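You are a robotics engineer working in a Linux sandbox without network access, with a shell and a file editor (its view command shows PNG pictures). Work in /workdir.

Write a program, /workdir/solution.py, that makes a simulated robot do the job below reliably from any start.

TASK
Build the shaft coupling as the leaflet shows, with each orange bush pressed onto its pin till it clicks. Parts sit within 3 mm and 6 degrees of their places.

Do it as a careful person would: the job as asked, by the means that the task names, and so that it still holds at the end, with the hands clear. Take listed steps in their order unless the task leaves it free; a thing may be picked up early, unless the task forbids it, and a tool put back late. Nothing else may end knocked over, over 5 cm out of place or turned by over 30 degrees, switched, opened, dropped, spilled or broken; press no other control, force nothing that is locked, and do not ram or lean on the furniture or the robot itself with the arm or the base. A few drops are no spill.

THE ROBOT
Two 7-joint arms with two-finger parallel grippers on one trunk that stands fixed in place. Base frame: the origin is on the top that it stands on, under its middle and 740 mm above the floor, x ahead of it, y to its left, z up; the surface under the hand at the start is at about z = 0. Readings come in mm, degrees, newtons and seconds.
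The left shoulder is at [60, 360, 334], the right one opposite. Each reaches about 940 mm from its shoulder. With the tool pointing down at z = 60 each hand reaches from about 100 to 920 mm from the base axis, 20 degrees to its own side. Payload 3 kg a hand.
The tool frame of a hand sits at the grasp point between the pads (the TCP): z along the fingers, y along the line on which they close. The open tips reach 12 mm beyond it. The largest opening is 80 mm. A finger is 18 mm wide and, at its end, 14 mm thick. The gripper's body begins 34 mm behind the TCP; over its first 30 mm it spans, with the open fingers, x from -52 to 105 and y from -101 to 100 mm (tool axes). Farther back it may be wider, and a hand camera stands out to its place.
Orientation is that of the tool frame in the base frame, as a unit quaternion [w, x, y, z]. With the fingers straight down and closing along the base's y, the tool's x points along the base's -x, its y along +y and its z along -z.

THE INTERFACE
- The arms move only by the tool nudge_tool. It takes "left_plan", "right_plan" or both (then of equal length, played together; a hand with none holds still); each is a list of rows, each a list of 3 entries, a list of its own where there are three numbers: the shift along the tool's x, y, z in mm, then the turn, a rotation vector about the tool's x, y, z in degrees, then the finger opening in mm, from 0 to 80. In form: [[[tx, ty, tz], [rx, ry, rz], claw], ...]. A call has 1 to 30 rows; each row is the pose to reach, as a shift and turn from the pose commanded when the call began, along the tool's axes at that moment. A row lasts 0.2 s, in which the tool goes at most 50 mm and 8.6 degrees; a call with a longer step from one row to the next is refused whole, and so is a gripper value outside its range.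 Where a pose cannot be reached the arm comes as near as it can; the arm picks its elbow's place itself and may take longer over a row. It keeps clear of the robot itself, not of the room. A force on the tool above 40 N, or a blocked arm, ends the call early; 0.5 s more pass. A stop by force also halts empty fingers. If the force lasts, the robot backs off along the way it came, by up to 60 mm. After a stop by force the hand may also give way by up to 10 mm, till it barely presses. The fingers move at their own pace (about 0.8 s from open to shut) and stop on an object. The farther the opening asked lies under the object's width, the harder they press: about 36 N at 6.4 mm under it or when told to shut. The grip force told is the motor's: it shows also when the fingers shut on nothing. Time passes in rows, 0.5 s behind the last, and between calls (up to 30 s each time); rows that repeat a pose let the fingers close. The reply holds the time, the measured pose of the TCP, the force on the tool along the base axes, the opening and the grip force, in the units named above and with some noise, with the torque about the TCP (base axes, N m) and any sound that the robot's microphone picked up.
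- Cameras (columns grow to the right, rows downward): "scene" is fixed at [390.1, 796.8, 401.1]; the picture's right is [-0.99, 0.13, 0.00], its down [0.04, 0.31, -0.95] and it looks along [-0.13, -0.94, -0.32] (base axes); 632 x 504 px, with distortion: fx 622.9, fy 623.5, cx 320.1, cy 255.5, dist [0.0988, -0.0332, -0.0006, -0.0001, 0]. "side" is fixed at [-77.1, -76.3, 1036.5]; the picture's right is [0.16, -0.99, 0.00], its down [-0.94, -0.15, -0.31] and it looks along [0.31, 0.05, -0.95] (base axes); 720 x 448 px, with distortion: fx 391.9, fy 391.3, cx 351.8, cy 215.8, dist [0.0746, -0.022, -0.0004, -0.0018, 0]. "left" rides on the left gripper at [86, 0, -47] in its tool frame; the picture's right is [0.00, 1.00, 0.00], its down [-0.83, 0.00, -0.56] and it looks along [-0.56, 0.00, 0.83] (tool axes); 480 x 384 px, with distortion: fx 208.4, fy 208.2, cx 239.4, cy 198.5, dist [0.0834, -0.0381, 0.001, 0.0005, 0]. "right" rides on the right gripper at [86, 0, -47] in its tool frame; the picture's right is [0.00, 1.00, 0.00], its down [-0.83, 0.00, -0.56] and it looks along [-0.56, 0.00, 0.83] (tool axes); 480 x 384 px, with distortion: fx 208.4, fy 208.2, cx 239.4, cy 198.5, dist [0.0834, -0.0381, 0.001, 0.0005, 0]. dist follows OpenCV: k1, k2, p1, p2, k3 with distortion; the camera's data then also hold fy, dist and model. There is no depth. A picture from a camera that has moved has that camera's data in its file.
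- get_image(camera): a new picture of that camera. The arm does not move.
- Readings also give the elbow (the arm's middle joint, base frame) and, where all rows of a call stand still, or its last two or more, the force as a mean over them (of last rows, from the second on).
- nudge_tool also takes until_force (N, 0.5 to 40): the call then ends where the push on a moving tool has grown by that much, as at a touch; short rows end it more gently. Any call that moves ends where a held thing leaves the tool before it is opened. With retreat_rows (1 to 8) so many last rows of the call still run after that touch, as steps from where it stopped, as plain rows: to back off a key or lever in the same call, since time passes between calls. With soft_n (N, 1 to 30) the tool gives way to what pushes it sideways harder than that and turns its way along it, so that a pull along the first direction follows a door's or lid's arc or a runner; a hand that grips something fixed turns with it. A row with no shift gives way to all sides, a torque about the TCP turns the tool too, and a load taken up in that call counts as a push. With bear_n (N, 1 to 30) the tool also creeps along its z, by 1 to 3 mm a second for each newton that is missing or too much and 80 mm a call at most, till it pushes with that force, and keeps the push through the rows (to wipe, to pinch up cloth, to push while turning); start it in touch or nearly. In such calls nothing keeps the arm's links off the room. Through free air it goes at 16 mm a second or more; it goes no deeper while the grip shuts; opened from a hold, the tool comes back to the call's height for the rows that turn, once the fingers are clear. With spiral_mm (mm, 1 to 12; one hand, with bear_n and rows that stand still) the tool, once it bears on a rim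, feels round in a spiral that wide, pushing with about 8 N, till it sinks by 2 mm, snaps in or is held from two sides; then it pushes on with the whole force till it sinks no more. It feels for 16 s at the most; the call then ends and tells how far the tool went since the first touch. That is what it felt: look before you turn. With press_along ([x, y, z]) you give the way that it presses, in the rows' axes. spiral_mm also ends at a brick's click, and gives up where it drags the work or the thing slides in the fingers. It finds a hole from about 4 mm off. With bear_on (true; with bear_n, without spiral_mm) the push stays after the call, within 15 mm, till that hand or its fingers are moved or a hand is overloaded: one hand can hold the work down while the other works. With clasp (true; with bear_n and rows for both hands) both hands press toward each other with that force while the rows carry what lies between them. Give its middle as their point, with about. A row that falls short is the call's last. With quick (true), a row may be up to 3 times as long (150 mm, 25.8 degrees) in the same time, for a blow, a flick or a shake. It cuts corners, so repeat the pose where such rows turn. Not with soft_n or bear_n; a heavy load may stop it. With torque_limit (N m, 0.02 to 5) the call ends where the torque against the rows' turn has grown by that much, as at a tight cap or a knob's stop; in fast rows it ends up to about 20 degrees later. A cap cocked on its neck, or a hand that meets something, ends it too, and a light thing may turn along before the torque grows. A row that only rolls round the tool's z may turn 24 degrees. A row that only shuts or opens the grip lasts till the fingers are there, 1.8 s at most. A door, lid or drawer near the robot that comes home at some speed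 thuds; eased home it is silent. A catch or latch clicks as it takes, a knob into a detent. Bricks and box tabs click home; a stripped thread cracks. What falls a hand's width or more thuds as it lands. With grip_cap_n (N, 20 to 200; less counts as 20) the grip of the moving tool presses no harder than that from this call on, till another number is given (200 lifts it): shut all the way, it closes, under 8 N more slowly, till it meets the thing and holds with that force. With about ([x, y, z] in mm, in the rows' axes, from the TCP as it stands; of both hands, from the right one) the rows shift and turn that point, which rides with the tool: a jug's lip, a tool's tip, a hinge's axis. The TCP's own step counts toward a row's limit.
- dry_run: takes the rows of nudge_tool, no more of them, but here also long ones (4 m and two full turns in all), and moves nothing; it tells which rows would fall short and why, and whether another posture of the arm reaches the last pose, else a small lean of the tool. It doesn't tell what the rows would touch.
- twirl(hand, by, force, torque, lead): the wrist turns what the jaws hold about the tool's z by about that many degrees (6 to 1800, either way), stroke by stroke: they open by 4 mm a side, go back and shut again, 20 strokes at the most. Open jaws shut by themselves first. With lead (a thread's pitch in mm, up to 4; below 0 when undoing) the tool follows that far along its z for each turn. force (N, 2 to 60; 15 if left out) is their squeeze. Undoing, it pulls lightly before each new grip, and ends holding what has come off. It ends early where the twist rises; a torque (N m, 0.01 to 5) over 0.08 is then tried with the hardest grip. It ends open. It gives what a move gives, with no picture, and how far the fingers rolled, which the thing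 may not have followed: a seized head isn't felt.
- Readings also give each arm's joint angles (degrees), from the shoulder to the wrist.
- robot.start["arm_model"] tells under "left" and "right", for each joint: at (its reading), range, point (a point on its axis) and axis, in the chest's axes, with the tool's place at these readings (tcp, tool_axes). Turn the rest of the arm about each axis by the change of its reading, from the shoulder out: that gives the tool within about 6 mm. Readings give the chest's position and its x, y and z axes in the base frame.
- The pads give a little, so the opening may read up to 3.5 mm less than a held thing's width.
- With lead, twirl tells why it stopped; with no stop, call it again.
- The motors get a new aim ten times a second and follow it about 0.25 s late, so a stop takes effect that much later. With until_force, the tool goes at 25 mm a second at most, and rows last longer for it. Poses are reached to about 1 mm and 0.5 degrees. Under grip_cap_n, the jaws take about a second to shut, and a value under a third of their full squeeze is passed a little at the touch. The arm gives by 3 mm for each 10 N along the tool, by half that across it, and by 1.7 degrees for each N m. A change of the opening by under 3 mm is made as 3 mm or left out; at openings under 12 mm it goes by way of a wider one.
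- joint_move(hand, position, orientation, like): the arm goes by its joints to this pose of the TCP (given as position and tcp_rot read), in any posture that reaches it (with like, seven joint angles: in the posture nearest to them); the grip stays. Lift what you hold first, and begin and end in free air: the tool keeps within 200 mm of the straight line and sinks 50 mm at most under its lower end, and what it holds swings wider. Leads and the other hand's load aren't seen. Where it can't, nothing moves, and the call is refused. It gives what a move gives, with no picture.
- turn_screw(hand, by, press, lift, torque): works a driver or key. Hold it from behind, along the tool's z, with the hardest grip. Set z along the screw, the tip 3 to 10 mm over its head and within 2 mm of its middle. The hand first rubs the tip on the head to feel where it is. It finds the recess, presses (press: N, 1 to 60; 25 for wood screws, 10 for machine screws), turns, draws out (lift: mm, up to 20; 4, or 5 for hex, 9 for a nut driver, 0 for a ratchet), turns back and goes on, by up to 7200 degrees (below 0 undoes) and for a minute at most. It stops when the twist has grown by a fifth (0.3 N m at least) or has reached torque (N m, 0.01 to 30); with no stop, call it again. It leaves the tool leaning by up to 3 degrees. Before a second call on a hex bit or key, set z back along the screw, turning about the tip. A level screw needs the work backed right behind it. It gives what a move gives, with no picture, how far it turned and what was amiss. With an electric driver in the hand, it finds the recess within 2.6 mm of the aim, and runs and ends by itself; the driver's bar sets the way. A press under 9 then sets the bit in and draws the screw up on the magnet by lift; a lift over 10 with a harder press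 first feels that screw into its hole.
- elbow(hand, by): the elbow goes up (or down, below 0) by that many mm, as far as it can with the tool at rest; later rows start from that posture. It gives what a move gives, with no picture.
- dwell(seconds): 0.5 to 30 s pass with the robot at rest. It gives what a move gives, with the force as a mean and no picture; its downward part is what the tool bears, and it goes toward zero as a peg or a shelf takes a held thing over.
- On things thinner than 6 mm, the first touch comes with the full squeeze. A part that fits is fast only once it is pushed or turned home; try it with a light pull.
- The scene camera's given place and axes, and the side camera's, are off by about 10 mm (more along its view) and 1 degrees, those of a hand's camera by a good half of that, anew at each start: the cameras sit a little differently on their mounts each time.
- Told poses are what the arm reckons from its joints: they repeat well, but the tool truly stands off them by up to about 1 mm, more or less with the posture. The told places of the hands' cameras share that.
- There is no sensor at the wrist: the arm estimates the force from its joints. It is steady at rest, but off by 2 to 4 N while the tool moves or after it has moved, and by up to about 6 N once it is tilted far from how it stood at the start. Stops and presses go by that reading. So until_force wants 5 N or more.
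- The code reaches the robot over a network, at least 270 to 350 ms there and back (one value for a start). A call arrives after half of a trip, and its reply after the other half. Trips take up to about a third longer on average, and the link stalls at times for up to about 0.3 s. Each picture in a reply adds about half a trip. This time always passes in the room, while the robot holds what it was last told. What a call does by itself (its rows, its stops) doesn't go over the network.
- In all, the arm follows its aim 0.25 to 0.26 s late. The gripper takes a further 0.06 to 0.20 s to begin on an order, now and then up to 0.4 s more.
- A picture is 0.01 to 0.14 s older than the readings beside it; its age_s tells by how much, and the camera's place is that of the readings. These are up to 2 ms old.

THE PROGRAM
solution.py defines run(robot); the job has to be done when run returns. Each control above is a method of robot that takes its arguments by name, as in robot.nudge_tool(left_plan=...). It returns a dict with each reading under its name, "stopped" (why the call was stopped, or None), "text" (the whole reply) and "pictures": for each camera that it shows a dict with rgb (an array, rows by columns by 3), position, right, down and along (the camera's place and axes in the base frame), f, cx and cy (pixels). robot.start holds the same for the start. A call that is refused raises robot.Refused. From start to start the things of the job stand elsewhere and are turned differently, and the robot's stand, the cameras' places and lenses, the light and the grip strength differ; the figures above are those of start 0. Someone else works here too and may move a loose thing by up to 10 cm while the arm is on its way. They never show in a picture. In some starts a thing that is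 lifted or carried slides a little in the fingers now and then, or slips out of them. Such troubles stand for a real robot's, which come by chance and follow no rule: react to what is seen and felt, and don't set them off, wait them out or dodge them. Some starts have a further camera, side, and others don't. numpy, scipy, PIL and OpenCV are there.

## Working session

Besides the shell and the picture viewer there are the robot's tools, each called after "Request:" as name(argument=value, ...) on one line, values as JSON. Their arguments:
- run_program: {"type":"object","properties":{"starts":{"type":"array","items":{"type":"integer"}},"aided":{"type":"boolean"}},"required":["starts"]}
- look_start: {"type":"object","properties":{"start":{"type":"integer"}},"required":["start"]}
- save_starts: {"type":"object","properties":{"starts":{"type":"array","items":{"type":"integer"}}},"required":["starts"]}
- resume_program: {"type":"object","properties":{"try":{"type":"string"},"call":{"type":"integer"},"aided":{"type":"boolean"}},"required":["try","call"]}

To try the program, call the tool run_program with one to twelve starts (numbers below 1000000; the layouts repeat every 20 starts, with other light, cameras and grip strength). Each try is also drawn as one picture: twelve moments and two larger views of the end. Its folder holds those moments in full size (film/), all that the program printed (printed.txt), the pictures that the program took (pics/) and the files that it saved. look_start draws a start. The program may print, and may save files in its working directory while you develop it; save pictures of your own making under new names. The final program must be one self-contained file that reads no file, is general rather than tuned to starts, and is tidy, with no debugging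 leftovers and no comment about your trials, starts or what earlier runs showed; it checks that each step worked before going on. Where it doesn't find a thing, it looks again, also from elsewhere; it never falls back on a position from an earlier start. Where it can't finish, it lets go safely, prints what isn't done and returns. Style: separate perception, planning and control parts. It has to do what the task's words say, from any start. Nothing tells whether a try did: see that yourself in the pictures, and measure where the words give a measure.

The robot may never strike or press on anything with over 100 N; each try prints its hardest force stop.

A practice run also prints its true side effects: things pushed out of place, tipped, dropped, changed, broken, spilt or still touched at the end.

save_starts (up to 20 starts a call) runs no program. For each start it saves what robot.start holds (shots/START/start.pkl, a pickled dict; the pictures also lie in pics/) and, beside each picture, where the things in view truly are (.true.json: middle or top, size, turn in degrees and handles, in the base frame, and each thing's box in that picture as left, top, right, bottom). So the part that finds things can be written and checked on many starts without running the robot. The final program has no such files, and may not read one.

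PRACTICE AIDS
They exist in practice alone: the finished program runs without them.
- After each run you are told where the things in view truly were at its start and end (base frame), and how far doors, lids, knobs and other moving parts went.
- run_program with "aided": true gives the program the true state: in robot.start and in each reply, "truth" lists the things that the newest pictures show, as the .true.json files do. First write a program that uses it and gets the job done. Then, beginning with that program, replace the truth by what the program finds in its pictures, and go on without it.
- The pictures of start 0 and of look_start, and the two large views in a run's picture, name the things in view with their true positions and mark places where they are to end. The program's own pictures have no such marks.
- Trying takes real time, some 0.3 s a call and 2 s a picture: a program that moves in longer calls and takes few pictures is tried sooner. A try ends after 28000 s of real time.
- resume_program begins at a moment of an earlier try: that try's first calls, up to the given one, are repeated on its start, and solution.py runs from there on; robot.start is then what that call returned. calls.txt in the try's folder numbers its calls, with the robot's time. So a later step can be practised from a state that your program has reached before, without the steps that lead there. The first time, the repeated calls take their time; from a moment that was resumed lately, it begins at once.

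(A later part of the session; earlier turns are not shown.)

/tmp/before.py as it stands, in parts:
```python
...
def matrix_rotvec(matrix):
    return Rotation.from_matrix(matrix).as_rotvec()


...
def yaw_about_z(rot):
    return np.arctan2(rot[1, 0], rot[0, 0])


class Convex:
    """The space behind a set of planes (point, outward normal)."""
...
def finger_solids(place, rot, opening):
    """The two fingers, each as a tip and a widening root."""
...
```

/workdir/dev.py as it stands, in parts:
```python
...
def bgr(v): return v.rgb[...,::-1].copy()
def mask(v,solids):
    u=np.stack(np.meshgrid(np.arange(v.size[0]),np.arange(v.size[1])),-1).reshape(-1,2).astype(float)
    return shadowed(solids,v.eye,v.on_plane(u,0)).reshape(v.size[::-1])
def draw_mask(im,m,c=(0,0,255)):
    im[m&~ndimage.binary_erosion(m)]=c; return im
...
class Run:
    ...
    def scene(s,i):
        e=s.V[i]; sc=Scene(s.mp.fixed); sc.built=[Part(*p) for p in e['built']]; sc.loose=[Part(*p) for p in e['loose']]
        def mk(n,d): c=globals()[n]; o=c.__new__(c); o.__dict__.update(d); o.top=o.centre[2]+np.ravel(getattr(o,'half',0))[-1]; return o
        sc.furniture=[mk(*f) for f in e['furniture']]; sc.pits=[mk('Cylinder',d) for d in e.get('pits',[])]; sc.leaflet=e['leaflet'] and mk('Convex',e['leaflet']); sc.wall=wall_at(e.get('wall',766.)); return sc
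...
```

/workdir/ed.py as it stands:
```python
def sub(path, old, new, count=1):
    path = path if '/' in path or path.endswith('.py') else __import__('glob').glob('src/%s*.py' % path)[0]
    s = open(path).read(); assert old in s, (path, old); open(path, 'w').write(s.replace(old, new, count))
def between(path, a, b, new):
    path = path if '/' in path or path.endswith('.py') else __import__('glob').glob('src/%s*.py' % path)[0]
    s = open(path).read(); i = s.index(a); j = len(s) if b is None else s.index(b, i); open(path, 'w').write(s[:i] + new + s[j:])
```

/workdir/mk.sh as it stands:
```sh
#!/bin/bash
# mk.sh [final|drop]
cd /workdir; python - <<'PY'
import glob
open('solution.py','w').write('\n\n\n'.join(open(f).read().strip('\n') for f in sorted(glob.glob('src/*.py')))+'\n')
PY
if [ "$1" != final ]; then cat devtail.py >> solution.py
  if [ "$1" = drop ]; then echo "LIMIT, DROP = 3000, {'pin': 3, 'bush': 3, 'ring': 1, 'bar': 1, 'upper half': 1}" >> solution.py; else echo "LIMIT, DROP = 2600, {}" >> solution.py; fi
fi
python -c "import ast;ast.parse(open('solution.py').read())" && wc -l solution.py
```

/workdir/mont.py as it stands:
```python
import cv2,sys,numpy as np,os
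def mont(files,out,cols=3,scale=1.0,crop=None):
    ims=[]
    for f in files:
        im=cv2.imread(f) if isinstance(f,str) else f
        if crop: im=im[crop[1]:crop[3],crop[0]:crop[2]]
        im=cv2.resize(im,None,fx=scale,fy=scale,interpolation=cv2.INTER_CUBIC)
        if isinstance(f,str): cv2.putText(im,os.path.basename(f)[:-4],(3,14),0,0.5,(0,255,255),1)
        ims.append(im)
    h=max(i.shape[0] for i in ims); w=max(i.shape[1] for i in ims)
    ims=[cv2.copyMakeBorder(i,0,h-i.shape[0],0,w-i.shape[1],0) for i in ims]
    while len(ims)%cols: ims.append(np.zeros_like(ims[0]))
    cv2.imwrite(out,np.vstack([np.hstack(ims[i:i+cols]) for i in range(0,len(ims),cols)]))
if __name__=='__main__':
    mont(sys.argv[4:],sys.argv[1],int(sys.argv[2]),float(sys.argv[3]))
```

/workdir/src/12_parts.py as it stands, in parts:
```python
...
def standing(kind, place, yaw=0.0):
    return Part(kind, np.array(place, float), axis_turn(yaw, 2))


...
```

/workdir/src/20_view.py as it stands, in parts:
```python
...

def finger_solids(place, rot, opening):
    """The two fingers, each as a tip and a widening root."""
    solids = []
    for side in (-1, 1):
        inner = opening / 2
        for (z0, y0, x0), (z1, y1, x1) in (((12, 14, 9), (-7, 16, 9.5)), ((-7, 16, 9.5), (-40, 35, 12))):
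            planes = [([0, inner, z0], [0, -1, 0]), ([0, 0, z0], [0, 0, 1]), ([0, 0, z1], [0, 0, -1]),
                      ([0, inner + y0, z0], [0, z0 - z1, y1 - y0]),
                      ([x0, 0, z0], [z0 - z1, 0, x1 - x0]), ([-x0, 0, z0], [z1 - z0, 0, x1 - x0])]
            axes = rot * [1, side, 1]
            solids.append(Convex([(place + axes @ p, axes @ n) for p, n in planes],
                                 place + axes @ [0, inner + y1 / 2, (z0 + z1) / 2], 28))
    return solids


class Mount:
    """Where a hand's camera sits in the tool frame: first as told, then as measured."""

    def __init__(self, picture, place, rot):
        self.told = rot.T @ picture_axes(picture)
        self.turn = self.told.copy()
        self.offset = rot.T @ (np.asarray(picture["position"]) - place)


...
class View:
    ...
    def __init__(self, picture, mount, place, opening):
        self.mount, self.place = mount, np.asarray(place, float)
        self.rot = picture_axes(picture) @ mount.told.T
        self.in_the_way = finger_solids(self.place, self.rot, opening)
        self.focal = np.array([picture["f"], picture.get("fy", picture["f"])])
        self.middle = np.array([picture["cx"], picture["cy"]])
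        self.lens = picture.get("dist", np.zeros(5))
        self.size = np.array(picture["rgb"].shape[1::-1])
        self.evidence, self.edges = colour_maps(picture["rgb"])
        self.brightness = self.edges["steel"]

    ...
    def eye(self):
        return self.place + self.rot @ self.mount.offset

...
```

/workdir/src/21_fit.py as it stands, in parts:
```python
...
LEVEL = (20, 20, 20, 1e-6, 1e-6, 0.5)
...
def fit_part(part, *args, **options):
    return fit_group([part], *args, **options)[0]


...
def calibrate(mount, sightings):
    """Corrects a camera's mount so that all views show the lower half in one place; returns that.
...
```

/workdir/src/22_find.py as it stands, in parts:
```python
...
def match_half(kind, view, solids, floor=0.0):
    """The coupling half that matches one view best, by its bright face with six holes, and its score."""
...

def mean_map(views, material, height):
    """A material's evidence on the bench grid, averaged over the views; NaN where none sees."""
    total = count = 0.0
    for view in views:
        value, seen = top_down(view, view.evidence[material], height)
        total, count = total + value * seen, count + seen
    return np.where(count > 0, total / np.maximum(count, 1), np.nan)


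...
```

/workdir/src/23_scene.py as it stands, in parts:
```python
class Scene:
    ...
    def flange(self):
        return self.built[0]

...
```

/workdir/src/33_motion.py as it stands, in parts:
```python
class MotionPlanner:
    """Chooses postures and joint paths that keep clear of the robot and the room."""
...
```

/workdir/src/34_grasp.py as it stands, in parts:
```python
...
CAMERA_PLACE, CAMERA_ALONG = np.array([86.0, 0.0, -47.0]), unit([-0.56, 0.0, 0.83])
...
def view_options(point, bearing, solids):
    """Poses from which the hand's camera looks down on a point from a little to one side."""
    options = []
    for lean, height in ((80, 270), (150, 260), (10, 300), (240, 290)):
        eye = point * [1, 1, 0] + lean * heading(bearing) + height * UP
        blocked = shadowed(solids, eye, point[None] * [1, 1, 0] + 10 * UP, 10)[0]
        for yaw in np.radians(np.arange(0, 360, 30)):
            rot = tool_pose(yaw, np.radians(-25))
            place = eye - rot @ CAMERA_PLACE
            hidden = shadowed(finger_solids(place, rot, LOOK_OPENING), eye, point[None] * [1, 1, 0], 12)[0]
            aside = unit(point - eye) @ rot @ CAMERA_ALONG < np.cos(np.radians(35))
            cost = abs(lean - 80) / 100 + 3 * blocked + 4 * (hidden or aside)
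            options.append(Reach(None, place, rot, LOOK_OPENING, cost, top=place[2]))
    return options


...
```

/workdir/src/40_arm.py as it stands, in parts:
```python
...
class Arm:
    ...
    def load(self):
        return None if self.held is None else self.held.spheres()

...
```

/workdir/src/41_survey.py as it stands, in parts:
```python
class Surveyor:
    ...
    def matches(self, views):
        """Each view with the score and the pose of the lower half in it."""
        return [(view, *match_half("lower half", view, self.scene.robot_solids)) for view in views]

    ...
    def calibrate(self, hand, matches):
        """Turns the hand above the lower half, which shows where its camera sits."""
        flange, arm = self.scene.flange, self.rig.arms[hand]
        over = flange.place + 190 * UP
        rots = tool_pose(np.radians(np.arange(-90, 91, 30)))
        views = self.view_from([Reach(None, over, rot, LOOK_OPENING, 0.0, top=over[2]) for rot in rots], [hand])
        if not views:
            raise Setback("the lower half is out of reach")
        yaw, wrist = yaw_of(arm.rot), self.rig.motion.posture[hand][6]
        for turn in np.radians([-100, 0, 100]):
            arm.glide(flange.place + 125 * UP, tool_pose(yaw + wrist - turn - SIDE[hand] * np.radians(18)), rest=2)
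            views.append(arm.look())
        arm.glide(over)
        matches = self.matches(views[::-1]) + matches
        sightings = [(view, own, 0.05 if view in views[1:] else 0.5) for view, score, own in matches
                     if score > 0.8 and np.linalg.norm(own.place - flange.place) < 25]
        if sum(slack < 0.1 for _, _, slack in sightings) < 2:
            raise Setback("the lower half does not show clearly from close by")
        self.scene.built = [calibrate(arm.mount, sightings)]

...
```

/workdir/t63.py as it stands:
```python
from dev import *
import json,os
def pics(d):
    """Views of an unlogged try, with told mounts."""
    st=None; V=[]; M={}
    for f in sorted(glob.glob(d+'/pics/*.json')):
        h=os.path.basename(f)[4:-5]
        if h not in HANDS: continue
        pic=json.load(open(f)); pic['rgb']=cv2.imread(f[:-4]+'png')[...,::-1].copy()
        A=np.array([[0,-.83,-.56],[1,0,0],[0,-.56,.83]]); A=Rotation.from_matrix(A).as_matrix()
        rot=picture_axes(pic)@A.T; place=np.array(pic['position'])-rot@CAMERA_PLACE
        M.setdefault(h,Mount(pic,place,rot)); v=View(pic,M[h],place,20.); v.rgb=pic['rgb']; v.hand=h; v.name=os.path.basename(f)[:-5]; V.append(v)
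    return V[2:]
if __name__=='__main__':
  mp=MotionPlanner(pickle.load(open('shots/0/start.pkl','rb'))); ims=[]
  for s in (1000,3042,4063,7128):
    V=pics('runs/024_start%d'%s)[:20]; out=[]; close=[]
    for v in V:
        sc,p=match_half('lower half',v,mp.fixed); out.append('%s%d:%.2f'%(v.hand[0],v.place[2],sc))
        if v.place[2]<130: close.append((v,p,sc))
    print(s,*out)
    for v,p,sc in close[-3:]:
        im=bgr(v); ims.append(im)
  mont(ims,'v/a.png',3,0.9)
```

```bash
cd /workdir && cat > e.py <<'EOF'
from ed import *
sub('22','''def mean_map(views''','''def sight_lower_half(view, solids):
    """As match_half, for a camera not yet calibrated: to it the bench may seem higher or lower than it is."""
    best = (0.0, None)
    for floor in (0.0, 14.0, -14.0, 28.0, -28.0):
        if best[0] < 0.9:
            best = max(best, match_half("lower half", view, solids, floor), key=itemgetter(0))
    return best


def mean_map(views''')
sub('41','''(view, *match_half("lower half", view, self.scene.robot_solids))''','''(view, *sight_lower_half(view, self.scene.robot_solids))''')
sub('41','np.linalg.norm(own.place - flange.place) < 25]','np.hypot(*(own.place - flange.place)[:2]) < 45]')
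between('20','def finger_solids','''class Mount''','''def hand_solids(place, rot, opening):
    """What a camera may see of its own hand: the palm and the two fingers, each as a tip and a widening root."""
    def solid(planes, axes, centre, reach):
        return Convex([(place + axes @ p, axes @ n) for p, n in planes], place + axes @ centre, reach)

    palm = [(corner, sign * axis) for sign, corner in ((1, [22, 100, -34]), (-1, [-22, -100, -60])) for axis in np.eye(3)]
    solids, inner = [solid(palm, rot, [0, 0, -47], 104)], opening / 2
    for (z0, y0, x0), (z1, y1, x1) in (((12, 14, 9), (-7, 16, 9.5)), ((-7, 16, 9.5), (-40, 35, 12))):
        planes = [([0, inner, z0], [0, -1, 0]), ([0, 0, z0], [0, 0, 1]), ([0, 0, z1], [0, 0, -1]),
                  ([0, inner + y0, z0], [0, z0 - z1, y1 - y0]),
                  ([x0, 0, z0], [z0 - z1, 0, x1 - x0]), ([-x0, 0, z0], [z1 - z0, 0, x1 - x0])]
        solids += [solid(planes, rot * [1, side, 1], [0, inner + y1 / 2, (z0 + z1) / 2], 28) for side in (-1, 1)]
    return solids


''')
sub('20','finger_solids(self.place','hand_solids(self.place')
sub('34','finger_solids(place','hand_solids(place')
EOF
python e.py; cat > t65.py <<'EOF'
from t63 import *
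mp=MotionPlanner(pickle.load(open('shots/0/start.pkl','rb'))); ims=[]
for d in sorted(glob.glob('runs/024*'))[int(sys.argv[1])::2]:
    V=pics(d)[:70]; out=[]; t0=time.time(); seen=set()
    far=V[:12]; M=[(v,)+sight_lower_half(v,mp.fixed) for v in far]
    _,sc,fl=max(M,key=lambda m:m[1]); fl=standing(fl.kind,[*fl.place[:2],0],yaw_about_z(fl.rot))
    print(d[5:],'%.1fs'%(time.time()-t0),*['%.2f%s'%(s,'' if p is None or np.hypot(*(p.place-fl.place)[:2])<45 else '!') for _,s,p in M])
    for i,v in enumerate(V):
        if 185<v.place[2]<195 and v.hand not in seen and V[i+1].place[2]<130:
            seen.add(v.hand); C=V[i:i+4]; m=[(c,)+sight_lower_half(c,mp.fixed) for c in C[::-1]]+[x for x in M if x[0].hand==v.hand]
            S=[(c,own,0.05 if c in C[1:] else 0.5) for c,s,own in m if s>0.8 and np.hypot(*(own.place-fl.place)[:2])<45]
            fl=calibrate(v.mount,S)
            res=[fit_part(fl,[c],[],LEVEL).place-fl.place for c,_,_ in S]
            print('   ',v.hand,len(S),'off',(v.mount.offset-CAMERA_PLACE).round(1),'turn',np.degrees(matrix_rotvec(v.mount.turn@v.mount.told.T)).round(1),'flange',fl.place[:2].round(1),'res',np.abs(res).max(1).round(1),flush=True)
            if abs(v.mount.offset[2]+47)>13:
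                im=bgr(C[1]); draw_mask(im,mask(C[1],C[1].in_the_way)); ims.append(im)
mont(ims,'v/a%s.png'%sys.argv[1],3,0.9)
EOF
export OMP_NUM_THREADS=1; (python t65.py 0 > o0.txt 2>&1 &); python t65.py 1; sleep 15; cat o0.txt; python mont.py v/a.png 1 1 v/a0.png v/a1.png
```

```text
024_start10193 5.0s 0.58! 0.34! 0.00 0.57! 0.52! 1.00 0.00 0.00 0.00 0.00 0.00 1.00
    left 5 off [-1.2 -0.6  9.6] turn [-0.4  0.7 -0.3] flange [330.4   9.9] res [0.2 0.4 0.1 0.7 1.9]
    right 5 off [-10.   -0.7  -3.6] turn [-0.   0.4  0.5] flange [330.1  11.1] res [0.1 0.1 0.2 0.2 0.6]
024_start12238 4.9s 0.66! 0.56! 0.52! 0.58! 0.00 1.00 0.00 0.00 0.00 0.00 0.00 1.00
    left 5 off [-3.1 -0.5 -1.6] turn [-0.2  0.5 -0.9] flange [329.8  10.7] res [0.2 0.2 0.  0.4 0.2]
    right 5 off [-4.8 -1.6  7.2] turn [0.1 0.4 0.8] flange [329.1  11.1] res [0.4 0.1 0.1 0.5 0.7]
024_start3042 4.6s 0.56! 0.93 0.61! 0.55! 0.89 1.00 0.00 0.00 0.00 0.00 0.00 1.00
    left 5 off [-4.8 -3.8 -1.1] turn [ 0.4  0.1 -0.1] flange [330.2 -89.4] res [0.2 0.2 0.1 0.3 0.6]
    right 7 off [  4.3  -0.8 -13.9] turn [ 0.4 -0.6 -0.1] flange [329.1 -89.6] res [0.1 0.2 0.2 0.1 1.2 0.6 0.4]
024_start5085 5.0s 0.59! 0.47! 0.00 0.58! 0.51! 1.00 0.00 0.00 0.00 0.00 0.00 1.00
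    left 5 off [-0.7 -5.   1.7] turn [-0.4  0.5 -0.5] flange [329.6   9.8] res [0.1 0.2 0.3 0.4 0.1]
    right 5 off [ 0.4 -4.  -4.9] turn [-0.7  0.6  0.2] flange [330.8  10.2] res [0.1 0.1 0.2 0.5 0.7]
024_start7128 4.8s 0.60! 0.53! 0.00 0.57! 0.54! 1.00 0.00 0.00 0.00 0.00 0.00 1.00
    left 5 off [-3.4 -0.8 15.5] turn [-0.2  0.8 -0.8] flange [330.1   9.5] res [0.1 0.1 0.1 0.3 0.5]
024_start9171 4.8s 0.00 0.00 0.00 0.00 0.56! 1.00 0.00 0.55! 0.56! 0.60! 0.57! 1.00
    right 5 off [-4.7  0.4  0.8] turn [-0.6 -0.2 -0.1] flange [330.1  10.3] res [0.2 0.4 0.1 0.3 0.5]
    left 5 off [-2.4  5.4 -0.2] turn [ 0.2  0.6 -0.3] flange [330.4  10.4] res [0.1 0.1 0.1 0.5 0.6]
024_start1000 4.5s 0.00 0.00 0.00 0.00 0.00 1.00 0.59! 0.33! 0.00 0.59! 1.00 1.00
    right 6 off [-1.9 -0.2  9.1] turn [ 0.1  0.4 -0. ] flange [280.9 -40.8] res [0.1 0.1 0.1 0.2 0.7 0.5]
    left 5 off [-7.3  0.2 18.2] turn [-0.1  0.3 -0.9] flange [279.8 -40.9] res [0.1 0.3 0.2 0.3 0.7]
024_start11215 4.5s 0.59! 0.53! 0.60! 0.61! 0.54! 0.63! 0.00 1.00 0.00 0.00 1.00 1.00
    left 7 off [-3.3  2.1  5.9] turn [-0.3  0.4  0.4] flange [330.  110.1] res [0.2 0.2 0.2 0.4 0.6 0.3 0.3]
    right 4 off [-0.4  3.7 -0.3] turn [ 0.1  0.3 -0.1] flange [329.2 109.6] res [0.2 0.3 0.1 0.4]
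024_start2021 4.8s 0.60! 0.34! 0.00 0.00 0.00 1.00 0.00 0.00 0.00 0.00 0.00 1.00
    left 5 off [ 5.7 -3.3  2.7] turn [ 0.2  1.1 -0.2] flange [330.3  60. ] res [0.5 0.2 0.2 0.3 0.8]
    right 5 off [-4.3  6.1  5.8] turn [ 0.3  0.1 -0.5] flange [331.2  60.6] res [0.2 0.2 0.3 0.3 0.8]
024_start4063 4.3s 0.62! 0.44! 0.00 0.58! 1.00 1.00 0.00 0.00 0.00 0.00 1.00 1.00
    left 6 off [-3.7  2.7 20.4] turn [ 0.1  0.  -0.5] flange [231.    9.9] res [0.2 0.1 0.1 0.2 0.7 0.4]
024_start6106 4.6s 0.46! 0.30! 0.54! 0.55! 0.58! 0.57! 0.00 0.99 0.00 0.00 1.00 1.00
    left 7 off [-3.8  4.1  5.3] turn [ 0.2 -0.3 -0.5] flange [330.  109.7] res [0.4 0.1 0.1 0.5 0.6 0.8 1.5]
    right 4 off [ 3.9 -3.8 -6. ] turn [0.1 0.1 0.1] flange [329.9 109.7] res [0.1 0.2 0.1 0.3]
024_start8149 4.7s 0.00 0.00 0.00 0.00 0.55! 1.00 0.00 0.00 0.00 0.00 0.59! 1.00
    left 5 off [-4.7 -2.8  4.6] turn [-0.1  0.9 -1.4] flange [330.3 -40.1] res [0.1 0.2 0.1 0.2 0.6]
    right 5 off [ 3.2  0.6 -0.5] turn [-0.   0.7  0.7] flange [330.1 -39.3] res [0.2 0.2 0.2 0.1 0.4]
```

View /workdir/v/a.png

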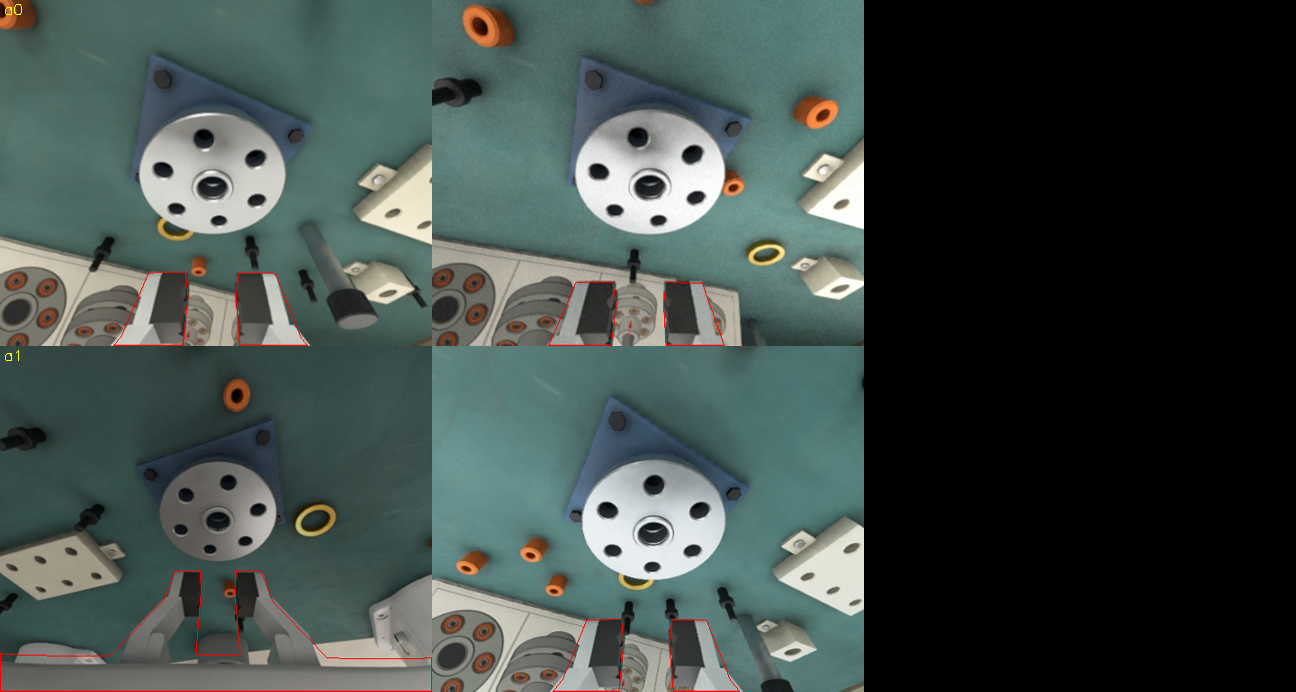

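```bash
cd /workdir && ./mk.sh final && python lint.py; awk 'length>120' solution.py; wc -l solution.py; diff bak/final1.py solution.py
```

```text
2325 solution.py
unused ['run']
undefined []
nodoc ['distance', 'crossing', 'distort', 'read']
long Counter({100: 101, 110: 79, 120: 7})
    palm = [(corner, sign * axis) for sign, corner in ((1, [22, 100, -34]), (-1, [-22, -100, -60])) for axis in np.eye(3)]
2325 solution.py
421,432c421,432
< def finger_solids(place, rot, opening):
<     """The two fingers, each as a tip and a widening root."""
<     solids = []
<     for side in (-1, 1):
<         inner = opening / 2
<         for (z0, y0, x0), (z1, y1, x1) in (((12, 14, 9), (-7, 16, 9.5)), ((-7, 16, 9.5), (-40, 35, 12))):
<             planes = [([0, inner, z0], [0, -1, 0]), ([0, 0, z0], [0, 0, 1]), ([0, 0, z1], [0, 0, -1]),
<                       ([0, inner + y0, z0], [0, z0 - z1, y1 - y0]),
<                       ([x0, 0, z0], [z0 - z1, 0, x1 - x0]), ([-x0, 0, z0], [z1 - z0, 0, x1 - x0])]
<             axes = rot * [1, side, 1]
<             solids.append(Convex([(place + axes @ p, axes @ n) for p, n in planes],
<                                  place + axes @ [0, inner + y1 / 2, (z0 + z1) / 2], 28))
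---
> def hand_solids(place, rot, opening):
>     """What a camera may see of its own hand: the palm and the two fingers, each as a tip and a widening root."""
>     def solid(planes, axes, centre, reach):
>         return Convex([(place + axes @ p, axes @ n) for p, n in planes], place + axes @ centre, reach)
> 
>     palm = [(corner, sign * axis) for sign, corner in ((1, [22, 100, -34]), (-1, [-22, -100, -60])) for axis in np.eye(3)]
>     solids, inner = [solid(palm, rot, [0, 0, -47], 104)], opening / 2
>     for (z0, y0, x0), (z1, y1, x1) in (((12, 14, 9), (-7, 16, 9.5)), ((-7, 16, 9.5), (-40, 35, 12))):
>         planes = [([0, inner, z0], [0, -1, 0]), ([0, 0, z0], [0, 0, 1]), ([0, 0, z1], [0, 0, -1]),
>                   ([0, inner + y0, z0], [0, z0 - z1, y1 - y0]),
>                   ([x0, 0, z0], [z0 - z1, 0, x1 - x0]), ([-x0, 0, z0], [z1 - z0, 0, x1 - x0])]
>         solids += [solid(planes, rot * [1, side, 1], [0, inner + y1 / 2, (z0 + z1) / 2], 28) for side in (-1, 1)]
456c456
<         self.in_the_way = finger_solids(self.place, self.rot, opening)
---
>         self.in_the_way = hand_solids(self.place, self.rot, opening)
776a777,785
> def sight_lower_half(view, solids):
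>     """As match_half, for a camera not yet calibrated: to it the bench may seem higher or lower than it is."""
>     best = (0.0, None)
>     for floor in (0.0, 14.0, -14.0, 28.0, -28.0):
>         if best[0] < 0.9:
>             best = max(best, match_half("lower half", view, solids, floor), key=itemgetter(0))
>     return best
> 
> 
1626c1635
<             hidden = shadowed(finger_solids(place, rot, LOOK_OPENING), eye, point[None] * [1, 1, 0], 12)[0]
---
>             hidden = shadowed(hand_solids(place, rot, LOOK_OPENING), eye, point[None] * [1, 1, 0], 12)[0]
1966c1975
<         return [(view, *match_half("lower half", view, self.scene.robot_solids)) for view in views]
---
>         return [(view, *sight_lower_half(view, self.scene.robot_solids)) for view in views]
2000c2009
<                      if score > 0.8 and np.linalg.norm(own.place - flange.place) < 25]
---
>                      if score > 0.8 and np.hypot(*(own.place - flange.place)[:2]) < 45]
```

```bash
cd /workdir && python - <<'E'
from ed import *
sub('11', '''    palm = [(corner, sign * axis) for sign, corner in ((1, [22, 100, -34]), (-1, [-22, -100, -60])) for axis in np.eye(3)]
''','''    corners = ((1, [22, 100, -34]), (-1, [-22, -100, -60]))
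    palm = [(corner, sign * axis) for sign, corner in corners for axis in np.eye(3)]
''')
E
ls src; grep -n "def hand_solids" src/*; cat ed.py; cat mk.sh
```

```text
00_head.py
10_geometry.py
11_solids.py
12_parts.py
13_bench.py
20_view.py
21_fit.py
22_find.py
23_scene.py
30_kin.py
32_body.py
33_motion.py
34_grasp.py
40_arm.py
41_survey.py
42_handle.py
43_job.py
src/20_view.py:49:def hand_solids(place, rot, opening):
def sub(path, old, new, count=1):
    path = path if '/' in path or path.endswith('.py') else __import__('glob').glob('src/%s*.py' % path)[0]
    s = open(path).read(); assert old in s, (path, old); open(path, 'w').write(s.replace(old, new, count))
def between(path, a, b, new):
    path = path if '/' in path or path.endswith('.py') else __import__('glob').glob('src/%s*.py' % path)[0]
    s = open(path).read(); i = s.index(a); j = len(s) if b is None else s.index(b, i); open(path, 'w').write(s[:i] + new + s[j:])
#!/bin/bash
# mk.sh [final|drop]
cd /workdir; python - <<'PY'
import glob
open('solution.py','w').write('\n\n\n'.join(open(f).read().strip('\n') for f in sorted(glob.glob('src/*.py')))+'\n')
PY
if [ "$1" != final ]; then cat devtail.py >> solution.py
  if [ "$1" = drop ]; then echo "LIMIT, DROP = 3000, {'pin': 3, 'bush': 3, 'ring': 1, 'bar': 1, 'upper half': 1}" >> solution.py; else echo "LIMIT, DROP = 2600, {}" >> solution.py; fi
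fi
python -c "import ast;ast.parse(open('solution.py').read())" && wc -l solution.pyTraceback (most recent call last):
  File "<stdin>", line 2, in <module>
  File "/workdir/ed.py", line 3, in sub
    s = open(path).read(); assert old in s, (path, old); open(path, 'w').write(s.replace(old, new, count))
                                  ^^^^^^^^
AssertionError: ('src/11_solids.py', '    palm = [(corner, sign * axis) for sign, corner in ((1, [22, 100, -34]), (-1, [-22, -100, -60])) for axis in np.eye(3)]\n')
```

```bash
cd /workdir && python - <<'E'
from ed import *
sub('20', '''    palm = [(corner, sign * axis) for sign, corner in ((1, [22, 100, -34]), (-1, [-22, -100, -60])) for axis in np.eye(3)]
''','''    corners = ((1, [22, 100, -34]), (-1, [-22, -100, -60]))
    palm = [(corner, sign * axis) for sign, corner in corners for axis in np.eye(3)]
''')
E
./mk.sh final; python lint.py; awk 'length>120' solution.py; ./mk.sh
```

```text
2326 solution.py
unused ['run']
undefined []
nodoc ['distance', 'crossing', 'distort', 'read']
long Counter({100: 101, 110: 79, 120: 6})
2424 solution.py
```

Request:
run_program(starts=[1000,3042,4063,7128], aided=true)

```text
start 1000: the program ran to its end; ended at 900 s after 429 calls; force stops 0; side effects: none; picture: runs/025_start1000/film.png
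truly, at the start (base frame, mm): brass distance ring middle [381.0, -46.0, 4.0], turned -140.0 degrees; drive pin middle [361.0, 282.0, 24.0], turned -99.0 degrees; drive pin middle [408.0, 149.0, 20.0], turned 140.0 degrees; drive pin middle [151.0, -27.0, 20.0], turned -126.0 degrees; drive pin middle [437.0, -115.0, 20.0], turned 49.0 degrees; drive pin middle [373.0, 46.0, 20.0], turned -40.0 degrees; drive pin middle [173.0, 252.0, 20.0], turned -97.0 degrees; upper coupling half middle [410.0, -331.0, 22.0], turned 99.0 degrees; line-up bar middle [328.0, 99.0, 47.0], turned 53.0 degrees; orange bush middle [105.0, -228.0, 9.0], turned -23.0 degrees; orange bush middle [363.0, -240.0, 9.0], turned 167.0 degrees; orange bush middle [276.0, -246.0, 9.0], turned -78.0 degrees; orange bush middle [440.0, 3.0, 9.0], turned -106.0 degrees; orange bush middle [178.0, -278.0, 9.0], turned -89.0 degrees; orange bush middle [233.0, -184.0, 9.0], turned 179.0 degrees; leaflet middle [589.0, -35.0, 133.0], turned -95.0 degrees
truly, at the end (base frame, mm): brass distance ring middle [280.0, -41.0, 54.0], turned -154.0 degrees; drive pin middle [250.0, -24.0, 55.0], turned 141.0 degrees; drive pin middle [250.0, -59.0, 55.0], turned 110.0 degrees; drive pin middle [310.0, -58.0, 55.0], turned 174.0 degrees; drive pin middle [280.0, -6.0, 55.0], turned 154.0 degrees; drive pin middle [310.0, -23.0, 55.0], turned 6.0 degrees; drive pin middle [280.0, -76.0, 55.0], turned 23.0 degrees; upper coupling half middle [280.0, -41.0, 80.0], turned 91.0 degrees; line-up bar middle [280.0, -41.0, 74.0], turned 98.0 degrees; orange bush middle [310.0, -58.0, 66.0], turned -38.0 degrees; orange bush middle [280.0, -76.0, 66.0], turned 108.0 degrees; orange bush middle [250.0, -24.0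, 66.0], turned -78.0 degrees; orange bush middle [310.0, -23.0, 66.0], turned -60.0 degrees; orange bush middle [280.0, -6.0, 66.0], turned -119.0 degrees; orange bush middle [250.0, -59.0, 66.0], turned -177.0 degrees
Setback: the bush is not where it seemed.
The coupling is built.
calls 429 views 119 real 878 s cpu 102

start 3042: the program ran to its end; ended at 988 s after 472 calls; force stops 0; side effects: none; picture: runs/025_start3042/film.png
truly, at the start (base frame, mm): brass distance ring middle [270.0, -186.0, 4.0], turned -40.0 degrees; drive pin middle [432.0, 42.0, 20.0], turned -162.0 degrees; drive pin middle [450.0, -112.0, 20.0], turned -83.0 degrees; drive pin middle [260.0, 259.0, 20.0], turned -43.0 degrees; drive pin middle [122.0, -63.0, 20.0], turned 145.0 degrees; drive pin middle [354.0, 40.0, 20.0], turned 144.0 degrees; drive pin middle [368.0, 228.0, 20.0], turned -173.0 degrees; upper coupling half middle [202.0, -448.0, 22.0], turned 105.0 degrees; line-up bar middle [541.0, 217.0, 47.0], turned 91.0 degrees; orange bush middle [183.0, -64.0, 9.0], turned 177.0 degrees; orange bush middle [391.0, -338.0, 9.0], turned 105.0 degrees; orange bush middle [473.0, -394.0, 9.0], turned -133.0 degrees; orange bush middle [409.0, -129.0, 9.0], turned 33.0 degrees; orange bush middle [191.0, -326.0, 9.0], turned -61.0 degrees; orange bush middle [459.0, -268.0, 9.0], turned 0.0 degrees; leaflet middle [641.0, -182.0, 133.0], turned -89.0 degrees
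truly, at the end (base frame, mm): brass distance ring middle [329.0, -90.0, 54.0], turned -119.0 degrees; drive pin middle [299.0, -108.0, 55.0], turned 126.0 degrees; drive pin middle [299.0, -73.0, 55.0], turned 50.0 degrees; drive pin middle [329.0, -55.0, 55.0], turned 1.0 degrees; drive pin middle [330.0, -125.0, 55.0], turned 131.0 degrees; drive pin middle [360.0, -73.0, 55.0], turned 160.0 degrees; drive pin middle [360.0, -108.0, 55.0], turned 83.0 degrees; upper coupling half middle [329.0, -90.0, 80.0], turned -150.0 degrees; line-up bar middle [329.0, -91.0, 74.0], turned 120.0 degrees; orange bush middle [299.0, -108.0, 66.0], turned -91.0 degrees; orange bush middle [330.0, -125.0, 66.0], turned 47.0 degrees; orange bush middle [360.0, -73.0, 66.0], turned -122.0 degrees; orange bush middle [360.0, -108.0, 66.0], turned -84.0 degrees; orange bush middle [299.0, -73.0, 66.0], turned -15.0 degrees; orange bush middle [329.0, -55.0, 66.0], turned 150.0 degrees; yellow tray middle [295.0, 900.0, 13.0], turned -93.0 degrees
Setback: the ring slipped out of the hand.
Setback: the bush slipped out of the hand.
Setback: the bush slipped out of the hand.
The coupling is built.
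calls 472 views 130 real 944 s cpu 112

start 4063: the program ran to its end; ended at 980 s after 449 calls; force stops 0; side effects: none; picture: runs/025_start4063/film.png
truly, at the start (base frame, mm): brass distance ring middle [315.0, 192.0, 4.0], turned -107.0 degrees; drive pin middle [214.0, 370.0, 20.0], turned 46.0 degrees; drive pin middle [275.0, 380.0, 20.0], turned 168.0 degrees; drive pin middle [220.0, -126.0, 20.0], turned 70.0 degrees; drive pin middle [138.0, 194.0, 20.0], turned -157.0 degrees; drive pin middle [87.0, 36.0, 20.0], turned 61.0 degrees; drive pin middle [371.0, 37.0, 20.0], turned 112.0 degrees; upper coupling half middle [356.0, -305.0, 22.0], turned 144.0 degrees; line-up bar middle [501.0, 304.0, 47.0], turned -70.0 degrees; orange bush middle [178.0, -106.0, 9.0], turned -86.0 degrees; orange bush middle [130.0, -26.0, 9.0], turned 164.0 degrees; orange bush middle [158.0, 112.0, 9.0], turned -38.0 degrees; orange bush middle [113.0, 151.0, 9.0], turned -15.0 degrees; orange bush middle [231.0, 90.0, 9.0], turned -71.0 degrees; orange bush middle [165.0, -330.0, 9.0], turned 143.0 degrees; leaflet middle [507.0, 4.0, 133.0], turned -90.0 degrees
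truly, at the end (base frame, mm): brass distance ring middle [230.0, 9.0, 54.0], turned -37.0 degrees; drive pin middle [200.0, -8.0, 55.0], turned 105.0 degrees; drive pin middle [200.0, 27.0, 55.0], turned 157.0 degrees; drive pin middle [230.0, -26.0, 55.0], turned 10.0 degrees; drive pin middle [261.0, -9.0, 55.0], turned 39.0 degrees; drive pin middle [231.0, 44.0, 55.0], turned 136.0 degrees; drive pin middle [261.0, 26.0, 55.0], turned 172.0 degrees; upper coupling half middle [231.0, 8.0, 80.0], turned 89.0 degrees; line-up bar middle [231.0, 9.0, 74.0], turned 111.0 degrees; orange bush middle [230.0, -26.0, 66.0], turned -88.0 degrees; orange bush middle [200.0, -8.0, 66.0], turned 105.0 degrees; orange bush middle [261.0, 26.0, 66.0], turned -94.0 degrees; orange bush middle [200.0, 27.0, 66.0], turned 75.0 degrees; orange bush middle [261.0, -9.0, 66.0], turned -102.0 degrees; orange bush middle [231.0, 44.0, 66.0], turned -52.0 degrees
The coupling is built.
calls 449 views 123 real 928 s cpu 138

start 7128: the program ran to its end; ended at 827 s after 397 calls; force stops 0; side effects: none; picture: runs/025_start7128/film.png
truly, at the start (base frame, mm): brass distance ring middle [422.0, 44.0, 4.0], turned -94.0 degrees; drive pin middle [479.0, 63.0, 20.0], turned -155.0 degrees; drive pin middle [567.0, 302.0, 20.0], turned -169.0 degrees; drive pin middle [446.0, 108.0, 20.0], turned 167.0 degrees; drive pin middle [182.0, 88.0, 20.0], turned -76.0 degrees; drive pin middle [197.0, 229.0, 20.0], turned 5.0 degrees; drive pin middle [393.0, 151.0, 20.0], turned -50.0 degrees; upper coupling half middle [379.0, -274.0, 22.0], turned 104.0 degrees; line-up bar middle [423.0, 220.0, 47.0], turned -8.0 degrees; orange bush middle [62.0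, -185.0, 9.0], turned 154.0 degrees; orange bush middle [207.0, 0.0, 9.0], turned -173.0 degrees; orange bush middle [476.0, -32.0, 9.0], turned -159.0 degrees; orange bush middle [433.0, -67.0, 9.0], turned 100.0 degrees; orange bush middle [215.0, -228.0, 9.0], turned -115.0 degrees; orange bush middle [482.0, -117.0, 9.0], turned 149.0 degrees; leaflet middle [635.0, 54.0, 133.0], turned -90.0 degrees
truly, at the end (base frame, mm): brass distance ring middle [331.0, 10.0, 54.0], turned -95.0 degrees; drive pin middle [300.0, -8.0, 55.0], turned 23.0 degrees; drive pin middle [331.0, -25.0, 55.0], turned 26.0 degrees; drive pin middle [361.0, -8.0, 55.0], turned 14.0 degrees; drive pin middle [361.0, 27.0, 55.0], turned -137.0 degrees; drive pin middle [301.0, 27.0, 55.0], turned 171.0 degrees; drive pin middle [331.0, 45.0, 55.0], turned -155.0 degrees; upper coupling half middle [331.0, 9.0, 80.0], turned 150.0 degrees; line-up bar middle [331.0, 10.0, 74.0], turned -7.0 degrees; orange bush middle [301.0, 27.0, 66.0], turned 64.0 degrees; orange bush middle [331.0, 45.0, 66.0], turned -176.0 degrees; orange bush middle [361.0, -8.0, 66.0], turned -178.0 degrees; orange bush middle [361.0, 27.0, 66.0], turned 9.0 degrees; orange bush middle [300.0, -8.0, 66.0], turned -159.0 degrees; orange bush middle [331.0, -25.0, 66.0], turned 119.0 degrees
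Setback: the bush is not where it seemed.
The coupling is built.
calls 397 views 116 real 777 s cpu 103
```

```bash
cd /workdir && ./mk.sh final; python lint.py; cp solution.py bak/final2.py; rm -rf bak/final2; cp -r src bak/final2; tail -30 solution.py
```

```text
2326 solution.py
unused ['run']
undefined []
nodoc ['distance', 'crossing', 'distort', 'read']
long Counter({100: 101, 110: 79, 120: 6})
                places += [rig.arm.place] * (rig.arm.held is None)

    def withdraw(self):
        """Empties the hand and parks both arms."""
        if self.rig.arm.held is not None:
            self.recover()
        while self.rig.arm.held is not None:
            with suppress(Setback):
                self.handler.let_go(min(self.rig.arm.width + 10, 80.0))
        self.rig.rise()
        for arm in (self.rig.arm, self.rig.arms[OTHER[self.rig.arm.hand]]):
            self.rig.park(arm)

    def report(self):
        faults = [f"{count} x {kind} not fitted" for kind, count in self.scene.to_do().items()]
        if self.scene.unclicked():
            faults.append(f"{len(self.scene.unclicked())} x bush pressed, but not heard to click")
        return "Not done: " + ", ".join(faults) + "." if faults else "The coupling is built."


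def run(robot):
    """Builds the coupling, leaves the hands clear and prints the outcome."""
    job = Job(robot)
    try:
        job.build()
    except (Setback, robot.Refused) as trouble:
        print(f"Stopped: {trouble}.")
    finally:
        job.withdraw()
        print(job.report())
```

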